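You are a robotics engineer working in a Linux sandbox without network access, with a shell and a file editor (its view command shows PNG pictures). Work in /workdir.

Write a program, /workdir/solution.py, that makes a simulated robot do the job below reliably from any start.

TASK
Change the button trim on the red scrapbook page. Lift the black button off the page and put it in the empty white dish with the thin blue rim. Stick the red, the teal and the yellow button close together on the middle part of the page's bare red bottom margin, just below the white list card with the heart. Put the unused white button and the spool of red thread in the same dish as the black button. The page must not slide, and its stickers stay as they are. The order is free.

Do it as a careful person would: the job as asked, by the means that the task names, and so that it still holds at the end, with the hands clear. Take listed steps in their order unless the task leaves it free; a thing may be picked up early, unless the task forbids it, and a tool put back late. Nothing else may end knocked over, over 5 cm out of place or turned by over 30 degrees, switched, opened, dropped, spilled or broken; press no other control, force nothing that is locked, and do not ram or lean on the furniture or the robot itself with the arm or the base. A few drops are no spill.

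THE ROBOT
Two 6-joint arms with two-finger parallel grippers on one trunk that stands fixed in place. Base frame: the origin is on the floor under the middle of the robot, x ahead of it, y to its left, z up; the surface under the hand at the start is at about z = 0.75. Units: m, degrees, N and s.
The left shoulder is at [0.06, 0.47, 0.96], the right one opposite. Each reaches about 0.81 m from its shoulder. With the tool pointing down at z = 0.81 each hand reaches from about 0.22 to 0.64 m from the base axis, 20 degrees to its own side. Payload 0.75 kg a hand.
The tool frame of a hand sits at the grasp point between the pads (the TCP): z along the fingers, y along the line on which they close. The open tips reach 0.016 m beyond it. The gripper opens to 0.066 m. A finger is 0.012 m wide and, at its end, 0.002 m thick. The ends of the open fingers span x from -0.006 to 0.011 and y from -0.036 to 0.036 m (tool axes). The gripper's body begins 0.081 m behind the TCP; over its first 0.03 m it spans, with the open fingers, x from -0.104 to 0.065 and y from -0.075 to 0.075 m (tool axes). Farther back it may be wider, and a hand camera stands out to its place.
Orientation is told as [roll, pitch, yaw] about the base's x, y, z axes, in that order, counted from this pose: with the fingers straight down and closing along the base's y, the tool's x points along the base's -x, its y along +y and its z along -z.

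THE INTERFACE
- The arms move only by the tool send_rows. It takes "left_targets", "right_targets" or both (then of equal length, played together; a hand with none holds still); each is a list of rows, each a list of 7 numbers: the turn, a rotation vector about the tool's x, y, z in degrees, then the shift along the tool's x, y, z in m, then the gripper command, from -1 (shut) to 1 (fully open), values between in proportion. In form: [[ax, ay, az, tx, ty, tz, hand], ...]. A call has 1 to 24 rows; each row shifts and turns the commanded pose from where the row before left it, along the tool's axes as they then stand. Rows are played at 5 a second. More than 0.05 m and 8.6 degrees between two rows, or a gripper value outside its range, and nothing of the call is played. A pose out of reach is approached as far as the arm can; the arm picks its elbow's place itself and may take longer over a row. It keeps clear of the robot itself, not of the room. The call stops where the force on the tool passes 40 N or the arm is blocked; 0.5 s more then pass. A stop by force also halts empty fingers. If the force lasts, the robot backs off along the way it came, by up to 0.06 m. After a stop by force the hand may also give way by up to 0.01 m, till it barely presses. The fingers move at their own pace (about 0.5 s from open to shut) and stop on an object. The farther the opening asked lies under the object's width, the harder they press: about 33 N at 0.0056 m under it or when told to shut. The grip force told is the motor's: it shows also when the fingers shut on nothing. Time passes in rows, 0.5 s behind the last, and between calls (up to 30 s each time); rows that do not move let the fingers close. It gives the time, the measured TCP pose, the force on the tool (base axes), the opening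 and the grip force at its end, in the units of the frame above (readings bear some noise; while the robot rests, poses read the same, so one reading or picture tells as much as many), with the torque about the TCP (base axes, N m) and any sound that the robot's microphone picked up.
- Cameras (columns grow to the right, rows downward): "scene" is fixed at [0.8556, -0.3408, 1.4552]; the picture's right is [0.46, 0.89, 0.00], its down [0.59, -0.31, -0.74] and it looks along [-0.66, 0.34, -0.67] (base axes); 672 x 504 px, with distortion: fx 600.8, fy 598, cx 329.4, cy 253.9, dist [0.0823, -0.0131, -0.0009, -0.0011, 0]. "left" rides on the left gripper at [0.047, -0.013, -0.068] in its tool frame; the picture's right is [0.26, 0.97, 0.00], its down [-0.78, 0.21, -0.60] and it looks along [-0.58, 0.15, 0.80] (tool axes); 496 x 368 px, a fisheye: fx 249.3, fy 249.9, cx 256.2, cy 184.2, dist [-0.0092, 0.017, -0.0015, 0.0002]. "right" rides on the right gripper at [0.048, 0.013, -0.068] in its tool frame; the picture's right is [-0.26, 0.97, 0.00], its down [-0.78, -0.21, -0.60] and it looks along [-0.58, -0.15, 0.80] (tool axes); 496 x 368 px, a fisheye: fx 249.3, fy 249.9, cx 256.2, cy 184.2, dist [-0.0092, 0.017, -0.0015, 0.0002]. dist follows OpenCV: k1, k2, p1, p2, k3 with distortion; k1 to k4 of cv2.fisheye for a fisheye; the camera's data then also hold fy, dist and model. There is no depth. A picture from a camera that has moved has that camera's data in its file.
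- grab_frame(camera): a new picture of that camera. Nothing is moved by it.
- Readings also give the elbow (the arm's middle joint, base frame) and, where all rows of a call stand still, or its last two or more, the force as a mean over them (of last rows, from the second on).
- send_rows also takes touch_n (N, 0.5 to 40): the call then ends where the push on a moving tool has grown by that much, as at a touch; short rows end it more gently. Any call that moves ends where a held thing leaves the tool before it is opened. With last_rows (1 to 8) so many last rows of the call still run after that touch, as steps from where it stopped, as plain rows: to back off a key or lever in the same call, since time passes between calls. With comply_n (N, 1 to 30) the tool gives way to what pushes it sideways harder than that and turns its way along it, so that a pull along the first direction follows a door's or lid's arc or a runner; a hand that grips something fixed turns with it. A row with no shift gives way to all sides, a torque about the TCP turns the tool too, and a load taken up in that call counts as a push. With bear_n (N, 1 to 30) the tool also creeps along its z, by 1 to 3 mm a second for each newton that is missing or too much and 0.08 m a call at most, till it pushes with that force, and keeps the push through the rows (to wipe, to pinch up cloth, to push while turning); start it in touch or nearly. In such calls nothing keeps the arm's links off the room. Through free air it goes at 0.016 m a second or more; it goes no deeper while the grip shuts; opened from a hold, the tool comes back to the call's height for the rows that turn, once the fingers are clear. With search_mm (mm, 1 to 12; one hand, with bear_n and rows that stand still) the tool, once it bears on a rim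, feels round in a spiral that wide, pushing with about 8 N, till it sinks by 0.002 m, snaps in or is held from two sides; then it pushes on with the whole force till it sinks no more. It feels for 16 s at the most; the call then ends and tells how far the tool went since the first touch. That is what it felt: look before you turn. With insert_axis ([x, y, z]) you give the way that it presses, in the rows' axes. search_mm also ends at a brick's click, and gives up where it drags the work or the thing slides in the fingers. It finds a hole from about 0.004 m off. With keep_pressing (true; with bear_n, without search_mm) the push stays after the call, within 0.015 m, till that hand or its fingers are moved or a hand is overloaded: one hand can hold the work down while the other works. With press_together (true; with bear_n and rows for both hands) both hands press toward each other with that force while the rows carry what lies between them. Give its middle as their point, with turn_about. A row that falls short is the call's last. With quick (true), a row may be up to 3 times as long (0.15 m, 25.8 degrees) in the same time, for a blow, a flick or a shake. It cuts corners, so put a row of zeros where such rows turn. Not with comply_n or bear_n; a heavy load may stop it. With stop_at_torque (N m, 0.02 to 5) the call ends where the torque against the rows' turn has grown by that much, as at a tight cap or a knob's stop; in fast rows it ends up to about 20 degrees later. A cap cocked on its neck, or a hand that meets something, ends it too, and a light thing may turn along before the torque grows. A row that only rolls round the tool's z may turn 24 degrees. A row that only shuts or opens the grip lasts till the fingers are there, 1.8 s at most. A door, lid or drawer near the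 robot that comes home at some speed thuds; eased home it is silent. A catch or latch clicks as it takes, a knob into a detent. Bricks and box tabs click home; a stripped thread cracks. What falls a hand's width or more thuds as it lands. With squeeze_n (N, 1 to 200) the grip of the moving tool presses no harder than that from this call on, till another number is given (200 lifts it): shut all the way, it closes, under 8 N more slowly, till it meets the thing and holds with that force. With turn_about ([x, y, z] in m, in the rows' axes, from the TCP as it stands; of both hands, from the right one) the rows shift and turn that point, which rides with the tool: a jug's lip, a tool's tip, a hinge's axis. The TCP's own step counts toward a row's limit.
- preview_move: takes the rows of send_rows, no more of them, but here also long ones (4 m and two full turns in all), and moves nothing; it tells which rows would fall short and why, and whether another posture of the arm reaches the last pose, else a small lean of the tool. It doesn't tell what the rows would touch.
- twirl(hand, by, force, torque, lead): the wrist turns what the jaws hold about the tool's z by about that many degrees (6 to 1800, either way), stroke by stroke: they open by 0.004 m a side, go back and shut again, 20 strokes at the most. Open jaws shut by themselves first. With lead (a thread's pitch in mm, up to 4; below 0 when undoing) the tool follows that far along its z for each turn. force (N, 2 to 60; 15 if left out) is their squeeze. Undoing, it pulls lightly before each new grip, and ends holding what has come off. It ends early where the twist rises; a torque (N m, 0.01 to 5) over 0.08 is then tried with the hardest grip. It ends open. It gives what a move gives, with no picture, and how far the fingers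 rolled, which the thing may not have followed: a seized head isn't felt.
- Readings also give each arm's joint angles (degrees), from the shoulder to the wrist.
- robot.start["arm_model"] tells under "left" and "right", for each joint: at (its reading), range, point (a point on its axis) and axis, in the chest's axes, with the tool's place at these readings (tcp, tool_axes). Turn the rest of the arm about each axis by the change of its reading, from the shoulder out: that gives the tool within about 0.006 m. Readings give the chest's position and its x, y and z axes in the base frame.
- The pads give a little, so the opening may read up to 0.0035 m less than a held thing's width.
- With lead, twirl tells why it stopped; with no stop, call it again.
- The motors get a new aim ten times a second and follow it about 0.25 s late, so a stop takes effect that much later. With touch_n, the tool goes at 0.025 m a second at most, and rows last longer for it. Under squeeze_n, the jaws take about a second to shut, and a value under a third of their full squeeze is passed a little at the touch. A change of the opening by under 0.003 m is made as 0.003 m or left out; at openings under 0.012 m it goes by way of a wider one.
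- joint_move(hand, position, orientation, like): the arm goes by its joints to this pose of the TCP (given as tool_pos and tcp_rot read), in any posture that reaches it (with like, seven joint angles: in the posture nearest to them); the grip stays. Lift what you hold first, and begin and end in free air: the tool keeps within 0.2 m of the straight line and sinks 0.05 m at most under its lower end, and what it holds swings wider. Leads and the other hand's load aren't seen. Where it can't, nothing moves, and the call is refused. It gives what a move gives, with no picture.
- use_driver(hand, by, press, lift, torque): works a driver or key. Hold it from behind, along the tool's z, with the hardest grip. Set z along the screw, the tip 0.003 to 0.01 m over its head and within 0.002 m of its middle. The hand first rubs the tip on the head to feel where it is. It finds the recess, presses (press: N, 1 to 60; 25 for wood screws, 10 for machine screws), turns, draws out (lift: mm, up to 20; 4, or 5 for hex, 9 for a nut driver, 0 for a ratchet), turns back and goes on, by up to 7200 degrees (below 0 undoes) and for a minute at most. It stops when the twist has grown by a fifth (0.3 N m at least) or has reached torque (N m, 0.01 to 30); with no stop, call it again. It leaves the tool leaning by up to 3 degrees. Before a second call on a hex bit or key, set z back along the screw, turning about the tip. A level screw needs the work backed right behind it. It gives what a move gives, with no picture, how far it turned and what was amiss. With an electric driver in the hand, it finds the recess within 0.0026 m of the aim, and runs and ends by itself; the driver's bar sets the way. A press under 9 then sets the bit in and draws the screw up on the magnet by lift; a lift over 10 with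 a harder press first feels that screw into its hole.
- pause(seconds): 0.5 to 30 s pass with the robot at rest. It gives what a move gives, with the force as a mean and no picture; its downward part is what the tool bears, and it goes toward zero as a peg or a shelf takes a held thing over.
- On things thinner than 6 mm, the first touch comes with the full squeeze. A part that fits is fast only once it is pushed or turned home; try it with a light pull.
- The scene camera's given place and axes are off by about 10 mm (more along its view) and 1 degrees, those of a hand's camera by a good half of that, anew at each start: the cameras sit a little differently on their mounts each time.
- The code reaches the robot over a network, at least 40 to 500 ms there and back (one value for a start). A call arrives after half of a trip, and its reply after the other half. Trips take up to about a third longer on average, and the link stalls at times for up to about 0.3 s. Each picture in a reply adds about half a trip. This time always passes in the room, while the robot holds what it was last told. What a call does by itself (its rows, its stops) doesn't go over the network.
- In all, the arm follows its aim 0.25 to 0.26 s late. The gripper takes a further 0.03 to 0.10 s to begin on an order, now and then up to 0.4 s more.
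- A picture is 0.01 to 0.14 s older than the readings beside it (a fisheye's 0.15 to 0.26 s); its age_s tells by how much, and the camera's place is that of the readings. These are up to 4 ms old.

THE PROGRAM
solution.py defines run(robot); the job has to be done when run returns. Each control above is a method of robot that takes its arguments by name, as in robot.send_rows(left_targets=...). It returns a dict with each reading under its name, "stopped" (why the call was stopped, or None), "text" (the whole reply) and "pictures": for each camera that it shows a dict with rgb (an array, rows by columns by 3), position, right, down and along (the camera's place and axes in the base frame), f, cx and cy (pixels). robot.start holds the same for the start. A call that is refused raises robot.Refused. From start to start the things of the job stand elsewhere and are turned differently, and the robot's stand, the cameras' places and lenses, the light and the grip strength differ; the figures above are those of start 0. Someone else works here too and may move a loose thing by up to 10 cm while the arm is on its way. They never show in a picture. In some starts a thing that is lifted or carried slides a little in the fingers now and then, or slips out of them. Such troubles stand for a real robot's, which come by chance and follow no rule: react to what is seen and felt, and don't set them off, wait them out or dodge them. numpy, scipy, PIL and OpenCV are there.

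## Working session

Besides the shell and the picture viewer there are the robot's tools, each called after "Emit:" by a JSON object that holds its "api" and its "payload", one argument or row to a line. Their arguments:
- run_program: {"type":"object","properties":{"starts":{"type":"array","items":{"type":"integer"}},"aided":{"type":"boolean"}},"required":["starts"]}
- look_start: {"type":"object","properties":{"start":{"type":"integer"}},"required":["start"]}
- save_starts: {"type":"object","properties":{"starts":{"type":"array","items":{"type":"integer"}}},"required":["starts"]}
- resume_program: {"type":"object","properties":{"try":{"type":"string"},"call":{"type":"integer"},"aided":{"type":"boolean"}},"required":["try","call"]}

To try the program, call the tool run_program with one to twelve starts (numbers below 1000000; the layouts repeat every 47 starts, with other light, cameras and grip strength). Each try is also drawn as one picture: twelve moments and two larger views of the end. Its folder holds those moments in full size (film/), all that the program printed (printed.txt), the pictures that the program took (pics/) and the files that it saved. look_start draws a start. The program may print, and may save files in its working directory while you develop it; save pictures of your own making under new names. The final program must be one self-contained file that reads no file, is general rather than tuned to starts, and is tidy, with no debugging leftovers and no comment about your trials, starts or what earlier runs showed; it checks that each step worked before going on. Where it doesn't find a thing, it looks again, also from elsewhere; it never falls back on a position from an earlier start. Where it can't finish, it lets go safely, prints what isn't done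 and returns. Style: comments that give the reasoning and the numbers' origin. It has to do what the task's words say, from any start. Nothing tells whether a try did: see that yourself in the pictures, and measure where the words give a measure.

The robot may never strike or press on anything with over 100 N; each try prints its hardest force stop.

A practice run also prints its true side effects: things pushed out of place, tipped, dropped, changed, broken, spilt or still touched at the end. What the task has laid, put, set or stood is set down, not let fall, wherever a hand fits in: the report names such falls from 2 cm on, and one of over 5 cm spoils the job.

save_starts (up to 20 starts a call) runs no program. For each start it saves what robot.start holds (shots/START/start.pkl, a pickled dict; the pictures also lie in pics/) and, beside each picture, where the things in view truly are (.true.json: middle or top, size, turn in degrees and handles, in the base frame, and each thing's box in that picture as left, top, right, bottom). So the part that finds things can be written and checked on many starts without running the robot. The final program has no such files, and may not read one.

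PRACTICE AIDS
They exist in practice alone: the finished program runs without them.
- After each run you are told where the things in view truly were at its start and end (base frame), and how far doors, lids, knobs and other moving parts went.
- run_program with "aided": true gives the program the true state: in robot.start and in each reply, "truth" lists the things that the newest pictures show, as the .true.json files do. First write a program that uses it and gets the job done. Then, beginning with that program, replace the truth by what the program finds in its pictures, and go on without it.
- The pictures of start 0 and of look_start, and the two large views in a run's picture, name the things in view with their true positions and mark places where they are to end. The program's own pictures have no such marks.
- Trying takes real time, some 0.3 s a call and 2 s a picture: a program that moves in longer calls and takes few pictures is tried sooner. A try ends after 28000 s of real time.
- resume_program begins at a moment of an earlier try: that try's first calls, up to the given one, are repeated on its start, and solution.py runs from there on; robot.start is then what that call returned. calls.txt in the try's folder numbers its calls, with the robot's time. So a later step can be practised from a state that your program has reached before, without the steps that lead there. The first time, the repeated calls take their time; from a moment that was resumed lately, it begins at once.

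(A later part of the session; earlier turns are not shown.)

Emit:
{"api": "run_program", "payload": {
  "starts": [171,145,203,141,118,1000,2024,777]
}}

```text
start 171: the program ran to its end; ended at 544 s after 290 calls; force stops 0; side effects: none; picture: runs/041_start171/film.png
truly, at the start (base frame, m): self-adhesive button middle [0.571, 0.125, 0.754], turned -70.0 degrees; bead dish middle [0.391, 0.065, 0.762], turned -120.0 degrees; self-adhesive button middle [0.226, 0.318, 0.753], turned -103.0 degrees; page bottom margin top [0.518, 0.105, 0.75], turned -95.0 degrees; self-adhesive button middle [0.307, 0.296, 0.753], turned 178.0 degrees; self-adhesive button middle [0.39, -0.058, 0.753], turned 177.0 degrees; self-adhesive button middle [0.379, -0.143, 0.753], turned -116.0 degrees; thread spool middle [0.253, -0.166, 0.771], turned -143.0 degrees; short piece of twine middle [0.591, 0.137, 0.753]; film strip paper middle [0.543, 0.39, 0.75], its own corners [[0.516, 0.398, 0.75], [0.527, 0.366, 0.75], [0.57, 0.381, 0.75], [0.56, 0.414, 0.75]], 100% lying open; paper camera middle [0.543, 0.412, 0.752], its own corners [[0.525, 0.434, 0.752], [0.514, 0.408, 0.752], [0.561, 0.39, 0.752], [0.572, 0.415, 0.753]], 100% lying open; black paper offcut middle [0.516, 0.436, 0.75], its own corners [[0.475, 0.443, 0.75], [0.508, 0.401, 0.75], [0.554, 0.425, 0.75], [0.526, 0.477, 0.75]], 100% lying open; heart sticker middle [0.603, 0.1, 0.752], turned -90.0 degrees; ticket booth sticker middle [0.633, -0.031, 0.756], turned -90.0 degrees; paper pennant middle [0.546, 0.417, 0.752], its own corners [[0.533, 0.417, 0.752], [0.533, 0.415, 0.752], [0.563, 0.405, 0.753], [0.554, 0.431, 0.752]], 100% lying open; long piece of twine middle [0.628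, 0.02, 0.755]
truly, at the end (base frame, m): self-adhesive button middle [0.41, 0.079, 0.76], turned 171.0 degrees; bead dish middle [0.391, 0.065, 0.762], turned -120.0 degrees; self-adhesive button middle [0.522, 0.136, 0.753], turned -48.0 degrees; page bottom margin top [0.518, 0.105, 0.75], turned -95.0 degrees; self-adhesive button middle [0.515, 0.076, 0.753], turned -163.0 degrees; self-adhesive button middle [0.52, 0.105, 0.753], turned -163.0 degrees; self-adhesive button middle [0.401, 0.048, 0.761], turned -101.0 degrees; thread spool middle [0.377, 0.078, 0.779], turned -153.0 degrees; paper camera middle [0.543, 0.412, 0.752], its own corners [[0.525, 0.434, 0.752], [0.514, 0.408, 0.752], [0.561, 0.39, 0.752], [0.572, 0.415, 0.753]], 100% lying open; paper clock face middle [0.545, 0.416, 0.751], its own corners [[0.531, 0.43, 0.751], [0.531, 0.401, 0.751], [0.56, 0.402, 0.752], [0.56, 0.431, 0.752]], 100% lying open; film strip paper middle [0.543, 0.39, 0.75], its own corners [[0.516, 0.398, 0.75], [0.527, 0.366, 0.75], [0.57, 0.381, 0.75], [0.56, 0.414, 0.75]], 100% lying open; paper pennant middle [0.546, 0.417, 0.752], its own corners [[0.533, 0.417, 0.752], [0.533, 0.415, 0.752], [0.563, 0.405, 0.753], [0.554, 0.431, 0.752]], 100% lying open; card strip middle [0.53, -0.515, 0.75], turned -93.0 degrees; sheet of clear wrapping film middle [0.567, 0.456, 0.751], its own corners [[0.518, 0.533, 0.75], [0.498, 0.394, 0.75], [0.616, 0.375, 0.752], [0.634, 0.52, 0.753]], 100% lying open; backing card middle [0.569, 0.452, 0.752], its own corners [[0.522, 0.523, 0.751], [0.508, 0.396, 0.751], [0.614, 0.38, 0.753], [0.631, 0.511, 0.754]], 100% lying open; round paper tag middle [0.577, 0.429, 0.753], its own corners [[0.557, 0.448, 0.752], [0.557, 0.408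, 0.753], [0.597, 0.41, 0.754], [0.597, 0.451, 0.753]], 100% lying open
truly, parts that move: punch lever turns from -14 (shut) to 0 (open) degrees: -14 at the start, -14 to -14 on the way, -14 at the end
The job is done.

start 145: the program ran to its end; ended at 513 s after 290 calls; force stops 0; side effects: none; picture: runs/041_start145/film.png
truly, at the start (base frame, m): self-adhesive button middle [0.571, 0.025, 0.754], turned -70.0 degrees; bead dish middle [0.335, -0.002, 0.762], turned 27.0 degrees; self-adhesive button middle [0.318, 0.192, 0.753], turned 101.0 degrees; page bottom margin top [0.518, 0.004, 0.75], turned -95.0 degrees; self-adhesive button middle [0.43, 0.202, 0.753], turned 39.0 degrees; self-adhesive button middle [0.41, -0.113, 0.753], turned -58.0 degrees; self-adhesive button middle [0.401, -0.22, 0.753], turned 113.0 degrees; thread spool middle [0.344, -0.284, 0.771], turned -115.0 degrees; short piece of twine middle [0.591, 0.037, 0.753]; film strip paper middle [0.543, 0.29, 0.75], its own corners [[0.516, 0.298, 0.75], [0.527, 0.266, 0.75], [0.57, 0.281, 0.75], [0.56, 0.313, 0.75]], 100% lying open; heart sticker middle [0.603, 0.0, 0.752], turned -90.0 degrees; paper camera middle [0.543, 0.312, 0.752], its own corners [[0.525, 0.334, 0.752], [0.514, 0.308, 0.752], [0.561, 0.289, 0.752], [0.572, 0.315, 0.753]], 100% lying open; black paper offcut middle [0.516, 0.336, 0.75], its own corners [[0.475, 0.342, 0.75], [0.508, 0.301, 0.75], [0.554, 0.325, 0.75], [0.526, 0.377, 0.75]], 100% lying open; paper pennant middle [0.546, 0.317, 0.752], its own corners [[0.533, 0.317, 0.752], [0.533, 0.315, 0.752], [0.564, 0.305, 0.753], [0.554, 0.331, 0.752]], 100% lying open; paper film frame middle [0.582, 0.306, 0.753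], its own corners [[0.567, 0.311, 0.752], [0.571, 0.294, 0.752], [0.596, 0.301, 0.753], [0.592, 0.319, 0.753]], 100% lying open; brown tape roll middle [0.637, 0.236, 0.753], turned -90.0 degrees
truly, at the end (base frame, m): self-adhesive button middle [0.354, 0.012, 0.76], turned -177.0 degrees; bead dish middle [0.335, -0.002, 0.762], turned 27.0 degrees; self-adhesive button middle [0.522, 0.039, 0.753], turned 124.0 degrees; page bottom margin top [0.518, 0.004, 0.75], turned -95.0 degrees; self-adhesive button middle [0.516, -0.023, 0.753], turned 63.0 degrees; self-adhesive button middle [0.519, 0.007, 0.753], turned -33.0 degrees; self-adhesive button middle [0.348, -0.016, 0.761], turned 139.0 degrees; thread spool middle [0.322, 0.011, 0.779], turned -96.0 degrees; black paper offcut middle [0.516, 0.336, 0.75], its own corners [[0.475, 0.342, 0.75], [0.508, 0.301, 0.75], [0.554, 0.325, 0.75], [0.526, 0.377, 0.75]], 100% lying open; starry paper card middle [0.538, 0.376, 0.751], its own corners [[0.517, 0.411, 0.751], [0.513, 0.336, 0.751], [0.56, 0.341, 0.752], [0.562, 0.416, 0.752]], 100% lying open; white tape roll middle [0.545, 0.368, 0.757], turned -90.0 degrees; seat ticket middle [0.542, 0.361, 0.752], its own corners [[0.53, 0.383, 0.752], [0.536, 0.336, 0.752], [0.552, 0.339, 0.752], [0.551, 0.386, 0.752]], 100% lying open; paper ticket middle [0.545, 0.369, 0.752], its own corners [[0.526, 0.377, 0.752], [0.545, 0.347, 0.752], [0.564, 0.36, 0.753], [0.544, 0.39, 0.752]], 100% lying open; paper camera middle [0.543, 0.312, 0.752], its own corners [[0.525, 0.334, 0.752], [0.514, 0.308, 0.752], [0.561, 0.289, 0.752], [0.572, 0.315, 0.753]], 100% lying open; paper pennant middle [0.546, 0.317, 0.752], its own corners [[0.533, 0.317, 0.752], [0.533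, 0.315, 0.752], [0.564, 0.305, 0.753], [0.554, 0.331, 0.752]], 100% lying open; sheet of clear wrapping film middle [0.567, 0.355, 0.751], its own corners [[0.518, 0.433, 0.75], [0.499, 0.294, 0.75], [0.616, 0.275, 0.752], [0.634, 0.42, 0.753]], 100% lying open
the yellow button has been moved
The job is done.

start 203: the program ran to its end; ended at 396 s after 241 calls; force stops 0; side effects: none; picture: runs/041_start203/film.png
truly, at the start (base frame, m): self-adhesive button middle [0.621, 0.075, 0.754], turned -70.0 degrees; bead dish middle [0.314, -0.033, 0.762], turned 153.0 degrees; self-adhesive button middle [0.243, 0.189, 0.753], turned 151.0 degrees; page bottom margin top [0.568, 0.055, 0.75], turned -95.0 degrees; self-adhesive button middle [0.329, 0.199, 0.753], turned -14.0 degrees; self-adhesive button middle [0.424, -0.062, 0.753], turned -10.0 degrees; self-adhesive button middle [0.382, -0.207, 0.753], turned -2.0 degrees; thread spool middle [0.283, -0.163, 0.771], turned 135.0 degrees; ticket booth sticker middle [0.683, -0.081, 0.756], turned -90.0 degrees; long piece of twine middle [0.678, -0.03, 0.755]; heart sticker middle [0.653, 0.05, 0.752], turned -90.0 degrees; scrapbook page middle [0.696, 0.03, 0.752], turned -95.0 degrees; short piece of twine middle [0.641, 0.087, 0.753]
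truly, at the end (base frame, m): self-adhesive button middle [0.331, -0.017, 0.76], turned 180.0 degrees; bead dish middle [0.314, -0.033, 0.762], turned 153.0 degrees; self-adhesive button middle [0.573, 0.082, 0.753], turned -164.0 degrees; page bottom margin top [0.568, 0.054, 0.75], turned -95.0 degrees; self-adhesive button middle [0.567, 0.026, 0.753], turned 35.0 degrees; self-adhesive button middle [0.572, 0.054, 0.753], turned 10.0 degrees; self-adhesive button middle [0.329, -0.044, 0.761], turned 26.0 degrees; thread spool middle [0.299, -0.023, 0.779], turned 139.0 degrees; film strip paper middle [0.593, 0.34, 0.75], its own corners [[0.566, 0.348, 0.75], [0.577, 0.316, 0.75], [0.62, 0.331, 0.75], [0.61, 0.364, 0.75]], 100% lying open; card strip middle [0.58, -0.565, 0.75], turned -93.0 degrees
The job is done.

start 141: the program ran to its end; ended at 525 s after 315 calls; force stops 0; side effects: none; picture: runs/041_start141/film.png
truly, at the start (base frame, m): self-adhesive button middle [0.571, 0.025, 0.754], turned -70.0 degrees; bead dish middle [0.249, -0.06, 0.762], turned 92.0 degrees; self-adhesive button middle [0.227, 0.207, 0.753], turned -95.0 degrees; page bottom margin top [0.518, 0.004, 0.75], turned -95.0 degrees; self-adhesive button middle [0.415, 0.185, 0.753], turned 90.0 degrees; self-adhesive button middle [0.361, -0.026, 0.753], turned -58.0 degrees; self-adhesive button middle [0.349, -0.204, 0.753], turned -113.0 degrees; thread spool middle [0.342, -0.28, 0.771], turned 44.0 degrees; film strip paper middle [0.543, 0.29, 0.75], its own corners [[0.516, 0.298, 0.75], [0.527, 0.266, 0.75], [0.57, 0.281, 0.75], [0.56, 0.313, 0.75]], 100% lying open; short piece of twine middle [0.591, 0.037, 0.753]; black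 paper offcut middle [0.516, 0.336, 0.75], its own corners [[0.475, 0.342, 0.75], [0.508, 0.301, 0.75], [0.554, 0.325, 0.75], [0.526, 0.377, 0.75]], 100% lying open; paper camera middle [0.543, 0.312, 0.752], its own corners [[0.525, 0.334, 0.752], [0.514, 0.308, 0.752], [0.561, 0.289, 0.752], [0.572, 0.315, 0.753]], 100% lying open; heart sticker middle [0.603, 0.0, 0.752], turned -90.0 degrees; seat ticket middle [0.542, 0.361, 0.752], its own corners [[0.53, 0.383, 0.752], [0.536, 0.336, 0.752], [0.552, 0.339, 0.752], [0.551, 0.386, 0.752]], 100% lying open; round paper tag middle [0.577, 0.329, 0.753], its own corners [[0.558, 0.348, 0.752], [0.557, 0.308, 0.753], [0.597, 0.31, 0.754], [0.597, 0.351, 0.753]], 100% lying open; white tape roll middle [0.545, 0.368, 0.757], turned -90.0 degrees
truly, at the end (base frame, m): self-adhesive button middle [0.266, -0.044, 0.76], turned 179.0 degrees; bead dish middle [0.249, -0.06, 0.762], turned 92.0 degrees; self-adhesive button middle [0.523, 0.036, 0.753], turned -53.0 degrees; page bottom margin top [0.517, 0.006, 0.75], turned -96.0 degrees; self-adhesive button middle [0.515, -0.018, 0.753], turned 116.0 degrees; self-adhesive button middle [0.521, 0.009, 0.753], turned -52.0 degrees; self-adhesive button middle [0.265, -0.071, 0.761], turned -80.0 degrees; thread spool middle [0.236, -0.049, 0.779], turned 73.0 degrees; card strip middle [0.53, -0.615, 0.75], turned -93.0 degrees
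the yellow button has been moved
The job is done.

start 118: the program ran to its end; ended at 529 s after 323 calls; force stops 0; side effects: none; picture: runs/041_start118/film.png
truly, at the start (base frame, m): self-adhesive button middle [0.571, 0.025, 0.754], turned -70.0 degrees; bead dish middle [0.284, -0.011, 0.762], turned -103.0 degrees; self-adhesive button middle [0.27, 0.259, 0.753], turned 146.0 degrees; page bottom margin top [0.518, 0.004, 0.75], turned -95.0 degrees; self-adhesive button middle [0.398, 0.189, 0.753], turned -6.0 degrees; self-adhesive button middle [0.352, -0.136, 0.753], turned 5.0 degrees; self-adhesive button middle [0.385, -0.337, 0.753], turned 148.0 degrees; thread spool middle [0.321, -0.259, 0.771], turned -123.0 degrees; ticket booth sticker middle [0.633, -0.131, 0.756], turned -90.0 degrees; long piece of twine middle [0.628, -0.081, 0.755]; heart sticker middle [0.603, 0.0, 0.752], turned -90.0 degrees; scrapbook page middle [0.646, -0.02, 0.752], turned -95.0 degrees; short piece of twine middle [0.591, 0.037, 0.753]
truly, at the end (base frame, m): self-adhesive button middle [0.303, 0.002, 0.76], turned 180.0 degrees; bead dish middle [0.283, -0.01, 0.762], turned -104.0 degrees; self-adhesive button middle [0.524, 0.037, 0.753], turned 177.0 degrees; page bottom margin top [0.518, 0.004, 0.75], turned -95.0 degrees; self-adhesive button middle [0.514, -0.025, 0.753], turned -26.0 degrees; self-adhesive button middle [0.52, 0.006, 0.753], turned -30.0 degrees; self-adhesive button middle [0.295, -0.025, 0.761], turned 177.0 degrees; thread spool middle [0.271, 0.006, 0.779], turned -109.0 degrees; paper word strip middle [0.51, 0.364, 0.751], its own corners [[0.508, 0.378, 0.751], [0.507, 0.35, 0.751],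 [0.512, 0.349, 0.751], [0.513, 0.378, 0.751]], 100% lying open; paper label middle [0.519, 0.358, 0.752], its own corners [[0.519, 0.372, 0.752], [0.514, 0.345, 0.752], [0.519, 0.343, 0.752], [0.524, 0.371, 0.752]], 100% lying open; black paper offcut middle [0.516, 0.336, 0.75], its own corners [[0.475, 0.342, 0.75], [0.508, 0.301, 0.75], [0.554, 0.325, 0.75], [0.526, 0.377, 0.75]], 100% lying open; small paper flag middle [0.524, 0.343, 0.752], its own corners [[0.52, 0.34, 0.752], [0.52, 0.339, 0.752], [0.528, 0.336, 0.752], [0.527, 0.357, 0.752]], 100% lying open; starry paper card middle [0.538, 0.376, 0.751], its own corners [[0.517, 0.411, 0.751], [0.513, 0.336, 0.751], [0.56, 0.341, 0.752], [0.562, 0.416, 0.752]], 100% lying open; white tape roll middle [0.545, 0.368, 0.757], turned -90.0 degrees; seat ticket middle [0.542, 0.361, 0.752], its own corners [[0.53, 0.383, 0.752], [0.536, 0.336, 0.752], [0.552, 0.339, 0.752], [0.551, 0.386, 0.752]], 100% lying open; paper ticket middle [0.545, 0.369, 0.752], its own corners [[0.526, 0.377, 0.752], [0.545, 0.347, 0.752], [0.564, 0.36, 0.753], [0.544, 0.39, 0.752]], 100% lying open
the yellow button has been moved
the teal button is not held: the fingers are 0 mm apart
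the white button is not held: the fingers are 0 mm apart
The job is done.

start 1000: the program ran to its end; ended at 485 s after 322 calls; force stops 0; side effects: none; picture: runs/041_start1000/film.png
truly, at the start (base frame, m): self-adhesive button middle [0.571, 0.075, 0.754], turned -70.0 degrees; bead dish middle [0.269, 0.061, 0.762], turned 23.0 degrees; self-adhesive button middle [0.216, 0.173, 0.753], turned 86.0 degrees; page bottom margin top [0.518, 0.055, 0.75], turned -95.0 degrees; self-adhesive button middle [0.381, 0.137, 0.753], turned 106.0 degrees; self-adhesive button middle [0.394, -0.068, 0.753], turned -149.0 degrees; self-adhesive button middle [0.422, -0.192, 0.753], turned -87.0 degrees; thread spool middle [0.21, -0.134, 0.771], turned 163.0 degrees; ticket booth sticker middle [0.633, -0.081, 0.756], turned -90.0 degrees; long piece of twine middle [0.628, -0.03, 0.755]; scrapbook page middle [0.646, 0.03, 0.752], turned -95.0 degrees; heart sticker middle [0.603, 0.05, 0.752], turned -90.0 degrees; short piece of twine middle [0.591, 0.087, 0.753]; film strip paper middle [0.543, 0.34, 0.75], its own corners [[0.516, 0.348, 0.75], [0.527, 0.316, 0.75], [0.57, 0.331, 0.75], [0.56, 0.364, 0.75]], 100% lying open; black paper offcut middle [0.516, 0.386, 0.75], its own corners [[0.475, 0.393, 0.75], [0.508, 0.351, 0.75], [0.554, 0.375, 0.75], [0.526, 0.427, 0.75]], 100% lying open; paper camera middle [0.543, 0.362, 0.752], its own corners [[0.525, 0.384, 0.752], [0.514, 0.358, 0.752], [0.561, 0.34, 0.752], [0.572, 0.365, 0.753]], 100% lying open
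truly, at the end (base frame, m): self-adhesive button middle [0.284, 0.079, 0.76], turned -178.0 degrees; bead dish middle [0.269, 0.061, 0.762], turned 22.0 degrees; self-adhesive button middle [0.523, 0.087, 0.753], turned 137.0 degrees; page bottom margin top [0.518, 0.054, 0.75], turned -95.0 degrees; self-adhesive button middle [0.516, 0.026, 0.753], turned 131.0 degrees; self-adhesive button middle [0.523, 0.056, 0.753], turned -142.0 degrees; self-adhesive button middle [0.286, 0.051, 0.761], turned -58.0 degrees; thread spool middle [0.255, 0.069, 0.779], turned 115.0 degrees; paper word strip middle [0.51, 0.414, 0.751], its own corners [[0.508, 0.428, 0.751], [0.507, 0.4, 0.751], [0.512, 0.399, 0.751], [0.513, 0.428, 0.751]], 100% lying open; paper label middle [0.519, 0.408, 0.752], its own corners [[0.519, 0.422, 0.752], [0.514, 0.395, 0.752], [0.519, 0.393, 0.752], [0.524, 0.421, 0.752]], 100% lying open; black paper offcut middle [0.516, 0.386, 0.75], its own corners [[0.475, 0.393, 0.75], [0.508, 0.351, 0.75], [0.554, 0.375, 0.75], [0.526, 0.427, 0.75]], 100% lying open; starry paper card middle [0.538, 0.426, 0.751], its own corners [[0.517, 0.461, 0.751], [0.512, 0.386, 0.751], [0.56, 0.391, 0.752], [0.562, 0.466, 0.752]], 100% lying open; white tape roll middle [0.544, 0.418, 0.757], turned -90.0 degrees; seat ticket middle [0.542, 0.411, 0.752], its own corners [[0.53, 0.433, 0.752], [0.535, 0.386, 0.752], [0.552, 0.389, 0.752], [0.551, 0.436, 0.752]], 100% lying open; paper ticket middle [0.545, 0.419, 0.752], its own corners [[0.526, 0.427, 0.752], [0.545, 0.397, 0.752], [0.564, 0.41, 0.753], [0.544, 0.44, 0.752]], 100% lying open; paper camera middle [0.543, 0.362, 0.752], its own corners [[0.525, 0.384, 0.752], [0.514, 0.358, 0.752], [0.561, 0.34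, 0.752], [0.572, 0.365, 0.753]], 100% lying open
the spool is not where it seemed to be
The job is done.

start 2024: the program ran to its end; ended at 487 s after 309 calls; force stops 0; side effects: none; picture: runs/041_start2024/film.png
truly, at the start (base frame, m): self-adhesive button middle [0.621, 0.075, 0.754], turned -70.0 degrees; bead dish middle [0.378, 0.162, 0.762], turned -70.0 degrees; self-adhesive button middle [0.266, 0.163, 0.753], turned 87.0 degrees; page bottom margin top [0.568, 0.055, 0.75], turned -95.0 degrees; self-adhesive button middle [0.478, 0.27, 0.753], turned -72.0 degrees; self-adhesive button middle [0.429, 0.041, 0.753], turned 171.0 degrees; self-adhesive button middle [0.402, -0.162, 0.753], turned -72.0 degrees; thread spool middle [0.321, -0.178, 0.771], turned -132.0 degrees; black paper offcut middle [0.566, 0.386, 0.75], its own corners [[0.525, 0.393, 0.75], [0.558, 0.351, 0.75], [0.604, 0.375, 0.75], [0.576, 0.427, 0.75]], 100% lying open; film strip paper middle [0.593, 0.34, 0.75], its own corners [[0.566, 0.348, 0.75], [0.577, 0.316, 0.75], [0.62, 0.331, 0.75], [0.61, 0.364, 0.75]], 100% lying open; paper camera middle [0.593, 0.362, 0.752], its own corners [[0.575, 0.384, 0.752], [0.564, 0.358, 0.752], [0.611, 0.34, 0.752], [0.622, 0.365, 0.753]], 100% lying open; paper word strip middle [0.56, 0.414, 0.751], its own corners [[0.558, 0.428, 0.751], [0.557, 0.4, 0.751], [0.562, 0.399, 0.751], [0.563, 0.428, 0.751]], 100% lying open; paper label middle [0.569, 0.408, 0.752], its own corners [[0.569, 0.422, 0.752], [0.564, 0.395, 0.752], [0.569, 0.393, 0.752], [0.574, 0.421, 0.752]], 100% lying open; seat ticket middle [0.592, 0.411, 0.752], its own corners [[0.58, 0.433, 0.752], [0.585, 0.386, 0.752], [0.602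, 0.389, 0.752], [0.601, 0.436, 0.752]], 100% lying open; white tape roll middle [0.594, 0.418, 0.757], turned -90.0 degrees; starry paper card middle [0.588, 0.426, 0.751], its own corners [[0.567, 0.461, 0.751], [0.562, 0.386, 0.751], [0.61, 0.391, 0.752], [0.612, 0.466, 0.752]], 100% lying open
truly, at the end (base frame, m): self-adhesive button middle [0.394, 0.179, 0.76], turned -177.0 degrees; bead dish middle [0.378, 0.162, 0.762], turned -70.0 degrees; self-adhesive button middle [0.572, 0.085, 0.753], turned 124.0 degrees; page bottom margin top [0.568, 0.054, 0.75], turned -95.0 degrees; self-adhesive button middle [0.57, 0.025, 0.753], turned -43.0 degrees; self-adhesive button middle [0.569, 0.055, 0.753], turned -158.0 degrees; self-adhesive button middle [0.393, 0.148, 0.761], turned -89.0 degrees; thread spool middle [0.363, 0.171, 0.779], turned -154.0 degrees; paper word strip middle [0.56, 0.414, 0.751], its own corners [[0.558, 0.428, 0.751], [0.557, 0.4, 0.751], [0.562, 0.399, 0.751], [0.563, 0.428, 0.751]], 100% lying open; black paper offcut middle [0.566, 0.386, 0.75], its own corners [[0.525, 0.393, 0.75], [0.558, 0.351, 0.75], [0.604, 0.375, 0.75], [0.576, 0.427, 0.75]], 100% lying open; paper label middle [0.569, 0.408, 0.752], its own corners [[0.569, 0.422, 0.752], [0.564, 0.395, 0.752], [0.569, 0.393, 0.752], [0.574, 0.421, 0.752]], 100% lying open; starry paper card middle [0.588, 0.426, 0.751], its own corners [[0.567, 0.461, 0.751], [0.562, 0.386, 0.751], [0.61, 0.391, 0.752], [0.612, 0.466, 0.752]], 100% lying open; white tape roll middle [0.594, 0.418, 0.757], turned -90.0 degrees; seat ticket middle [0.592, 0.411, 0.752], its own corners [[0.58, 0.433, 0.752], [0.585, 0.386, 0.752], [0.602, 0.389, 0.752], [0.601, 0.436, 0.752]], 100%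 lying open; paper ticket middle [0.595, 0.419, 0.752], its own corners [[0.576, 0.427, 0.752], [0.595, 0.397, 0.752], [0.614, 0.41, 0.753], [0.594, 0.44, 0.752]], 100% lying open; paper camera middle [0.593, 0.362, 0.752], its own corners [[0.575, 0.384, 0.752], [0.564, 0.358, 0.752], [0.611, 0.34, 0.752], [0.622, 0.365, 0.753]], 100% lying open
The job is done.

start 777: the program ran to its end; ended at 645 s after 345 calls; force stops 0; side effects: none; picture: runs/041_start777/film.png
truly, at the start (base frame, m): self-adhesive button middle [0.571, 0.025, 0.754], turned -70.0 degrees; bead dish middle [0.32, 0.035, 0.762], turned 0.0 degrees; self-adhesive button middle [0.337, 0.208, 0.753], turned 151.0 degrees; page bottom margin top [0.518, 0.004, 0.75], turned -95.0 degrees; self-adhesive button middle [0.375, 0.154, 0.753], turned -56.0 degrees; self-adhesive button middle [0.354, -0.13, 0.753], turned 65.0 degrees; self-adhesive button middle [0.352, -0.188, 0.753], turned 71.0 degrees; thread spool middle [0.285, -0.253, 0.771], turned 163.0 degrees; ticket booth sticker middle [0.633, -0.131, 0.756], turned -90.0 degrees; long piece of twine middle [0.628, -0.081, 0.755]; heart sticker middle [0.603, 0.0, 0.752], turned -90.0 degrees; scrapbook page middle [0.646, -0.02, 0.752], turned -95.0 degrees; short piece of twine middle [0.591, 0.037, 0.753]
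truly, at the end (base frame, m): self-adhesive button middle [0.339, 0.048, 0.76], turned -174.0 degrees; bead dish middle [0.32, 0.035, 0.762], turned 0.0 degrees; self-adhesive button middle [0.524, 0.038, 0.753], turned 175.0 degrees; page bottom margin top [0.518, 0.004, 0.75], turned -95.0 degrees; self-adhesive button middle [0.517, -0.021, 0.753], turned -18.0 degrees; self-adhesive button middle [0.522, 0.006, 0.753], turned 63.0 degrees; self-adhesive button middle [0.332, 0.019, 0.761], turned 80.0 degrees; thread spool middle [0.306, 0.048, 0.779], turned 161.0 degrees; paper word strip middle [0.51, 0.364, 0.751], its own corners [[0.508, 0.378, 0.751], [0.507, 0.35, 0.751], [0.512, 0.349, 0.751], [0.513, 0.378, 0.751]], 100% lying open; paper label middle [0.519, 0.358, 0.752], its own corners [[0.519, 0.372, 0.752], [0.514, 0.345, 0.752], [0.519, 0.343, 0.752], [0.524, 0.371, 0.752]], 100% lying open; black paper offcut middle [0.516, 0.336, 0.75], its own corners [[0.475, 0.342, 0.75], [0.508, 0.301, 0.75], [0.554, 0.325, 0.75], [0.526, 0.377, 0.75]], 100% lying open; small paper flag middle [0.524, 0.343, 0.752], its own corners [[0.52, 0.34, 0.752], [0.52, 0.339, 0.752], [0.528, 0.336, 0.752], [0.527, 0.357, 0.752]], 100% lying open; starry paper card middle [0.538, 0.376, 0.751], its own corners [[0.517, 0.411, 0.751], [0.513, 0.336, 0.751], [0.56, 0.341, 0.752], [0.562, 0.416, 0.752]], 100% lying open; white tape roll middle [0.545, 0.368, 0.757], turned -90.0 degrees; seat ticket middle [0.542, 0.361, 0.752], its own corners [[0.53, 0.383, 0.752], [0.536, 0.336, 0.752], [0.552, 0.339, 0.752], [0.551, 0.386, 0.752]], 100% lying open; paper camera middle [0.543, 0.312, 0.752], its own corners [[0.525, 0.334, 0.752], [0.514, 0.308, 0.752], [0.561, 0.289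, 0.752], [0.572, 0.315, 0.753]], 100% lying open
the yellow button has been moved
The job is done.
```

```bash
cd /workdir; grep -v -E "locate|centre" runs/041_start141/out.txt | cut -c1-170 | head -90
```

```text
  28    54 ERR [[-1.13, -0.344, -0.511, 4.061, -0.559, -2.663, -2.39, -0.019, 0.226, 0.216, -0.106, -0.294], [0.745, -0.487, -0.932, -1.387, -0.864, 1.033, -4.16, -3.089,
  28    54   page 0.89 [652.4 -15.7] 265.5
  28    54 PLAN yellow button left tilt 32 relay None
  31    90 PRINT the yellow button has been moved
  36    98 PLAN yellow button left tilt 32 relay None
  44   108   aim miss 0.7 h 11.1 q [ -49.   24.   52.  -22.   32. -145.]
  47   112   sink -1.0 tip [455.2 -52.5 751.5]
  49   114   grip 0.0 -> 26.7 tip [455.4 -52.5 751.6]
  52   118 TOOK yellow button hold [0.6 0.  2.2]
  54   121   page 0.74 [651.7 -16.2] 265.2
  61   129   aim miss 1.8 h 5.1 q [ -40.   24.   52.  -22.   33. -145.]
  64   132   sink 0.1 tip [525.8  11.2 755.5]
  65   134   grip 34.3 -> 33.7 tip [525.5  11.2 755.3]
  68   137 PUT yellow button at [526.8   9.4] uv [ -15.  -126.7] dish [274.8  67.4]
  71   141   aim miss 1.1 h 14.1 q [ -40.   24.   50.  -22.   35. -145.]
  72   145   press dz 0.2 tip [527.5   9.7 756. ]
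  75   150   grip 37.0 -> 37.0 tip [528.2  11.1 783.8]
  76   150 STUCK yellow button at [526.8   9.6] uv [ -15.2 -126.7]
  76   150 PLAN red button left tilt 32 relay None
  82   161   aim miss 0.6 h 21.5 q [-36.  63. 127. -71.  32. -40.]
  87   170   sink -1.0 tip [230.6 208.  751.5]
  89   172   grip 0.0 -> 23.8 tip [230.4 207.7 751.6]
  91   174 TOOK red button hold [-1.7 -0.   0.9]
  93   179   page 0.83 [651.8 -16.9] 265.0
  96   182   aim miss 0.2 h 9.6 q [ -36.   26.   55.  -34.   37. -123.]
  99   186   sink 0.4 tip [528.5  35.8 755.9]
 100   187   grip 31.3 -> 30.8 tip [528.3  35.7 755.8]
 104   191 PUT red button at [528.5  37. ] uv [ -43.  -127.5] dish [276.5  95. ]
 108   197   aim miss 1.0 h 11.5 q [ -34.   25.   53.  -41.   40. -110.]
 109   201   press dz 0.2 tip [528.3  36.6 756. ]
 112   206   grip 34.0 -> 34.0 tip [528.4  37.5 784.8]
 113   206 STUCK red button at [528.5  36.8] uv [ -42.8 -127.5]
 113   206 PLAN teal button left tilt 32 relay None
 119   216   aim miss 0.5 h 20.7 q [-26.  49. 101. -59.  31. -70.]
 123   223   sink 0.0 tip [419.4 187.  752.5]
 125   225   grip 0.0 -> 21.8 tip [419.8 187.8 752.2]
 127   228 TOOK teal button hold [-0.4  0.1  2.2]
 129   231   page 0.69 [651.4 -14.8] 265.5
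 136   239   aim miss 0.8 h 4.9 q [ -43.   20.   44.  -17.   36. -154.]
 138   242   sink -2.2 tip [519.4 -17.9 753.7]
 139   243   grip 29.3 -> 28.8 tip [520.4 -17.1 753.5]
 144   248 PUT teal button at [520.  -17.2] uv [  12.5 -130.8] dish [268.   40.8]
 150   263   aim miss 1.5 h 8.3 q [ 40.  26.  55.  24.  33. 138.]
 151   267   press dz -0.7 tip [520.9 -17.8 755.1]
 156   274   grip 32.0 -> 32.1 tip [521.9 -19.2 785.6]
 157   274 STUCK teal button at [520.4 -18.6] uv [  13.9 -130.3]
 157   274 PLAN black button left tilt 35 relay None
 166   304   aim miss 0.2 h 12.9 q [-45.  17.  38.  24.  42. 132.]
 169   309   sink -1.3 tip [574.   31.9 754.3]
 180   320   aim miss 0.6 h 14.4 q [-45.  17.  37.  24.  44. 132.]
 187   329   sink -2.3 tip [574.9  29.9 753.3]
 193   337   aim miss 0.8 h 8.2 q [-45.  18.  40.  24.  41. 132.]
 196   341   sink -1.1 tip [574.   30.7 754.5]
 206   353   aim miss 1.5 h 9.9 q [-45.  17.  38.  24.  42. 132.]
 209   357   sink 5.1 tip [579.4  27.4 760.7]
 215   364   aim miss 0.7 h 14.3 q [-45.  17.  38.  24.  43. 133.]
 218   369   sink -0.4 tip [572.7  30.8 755.2]
 224   376   aim miss 0.2 h 15.4 q [-45.  18.  39.  25.  42. 132.]
 227   382   sink -2.3 tip [575.7  28.5 753.3]
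 237   393   aim miss 0.8 h 10.6 q [-45.  17.  38.  24.  42. 133.]
 240   397   sink -0.5 tip [576.2  30.9 755.1]
 242   399   grip 0.0 -> 22.0 tip [576.2  31.1 754.9]
 244   402 TOOK black button hold [-2.1  0.   2.6]
 251   422   aim miss 0.4 h 8.9 q [-55.  34.  70. -49.  49. -81.]
 253   424   sink -0.7 tip [270.1 -42.6 768.6]
 254   426   grip 29.3 -> 29.0 tip [270.1 -42.6 768.2]
 257   429 PUT black button at [269.3 -41.4] uv [  56.2 -378.8] dish [17.3 16.6]
 257   429 PLAN white button right tilt 32 relay None
 263   443   aim miss 0.3 h 12.2 q [ 29.  55. 114.  66.  27.  60.]
 267   451   sink -0.0 tip [ 354.5 -201.5  752.5]
 269   452   grip 0.0 -> 28.8 tip [ 354.4 -201.3  752.6]
 271   455 TOOK white button hold [-1.8 -0.1  1.9]
 276   462   aim miss 1.3 h 9.1 q [47. 48. 96. 50. 43. 68.]
 280   467   sink -0.4 tip [272.5 -70.7 768.2]
 281   468   grip 36.3 -> 35.8 tip [272.5 -70.6 768.2]
 284   471 PUT white button at [270.3 -69.5] uv [  84.2 -375.7] dish [ 15.3 -10.5]
 284   471 PLAN spool right tilt 32 relay None
 290   480   aim miss 0.3 h 16.1 q [ 19.  63. 124.  65.  29.  55.]
 293   487   sink -0.7 tip [ 348.7 -273.5  767.3]
 295   489   grip 0.0 -> 22.5 tip [ 347.9 -273.8  767. ]
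 297   492 TOOK spool hold [-11.8  -0.7  13. ]
 302   499   aim miss 1.2 h 15.0 q [ 55.  51. 100.  54.  35.  77.]
 304   503   sink 0.1 tip [240.8 -45.4 774.9]
 305   504   grip 42.0 -> 42.4 tip [240.6 -44.9 775.7]
 308   508 PUT spool at [241.1 -48. ] uv [  65.  -406.5] dish [-11.9  11. ]
 315   525 PRINT The job is done.
 315   525 END cpu 36
```

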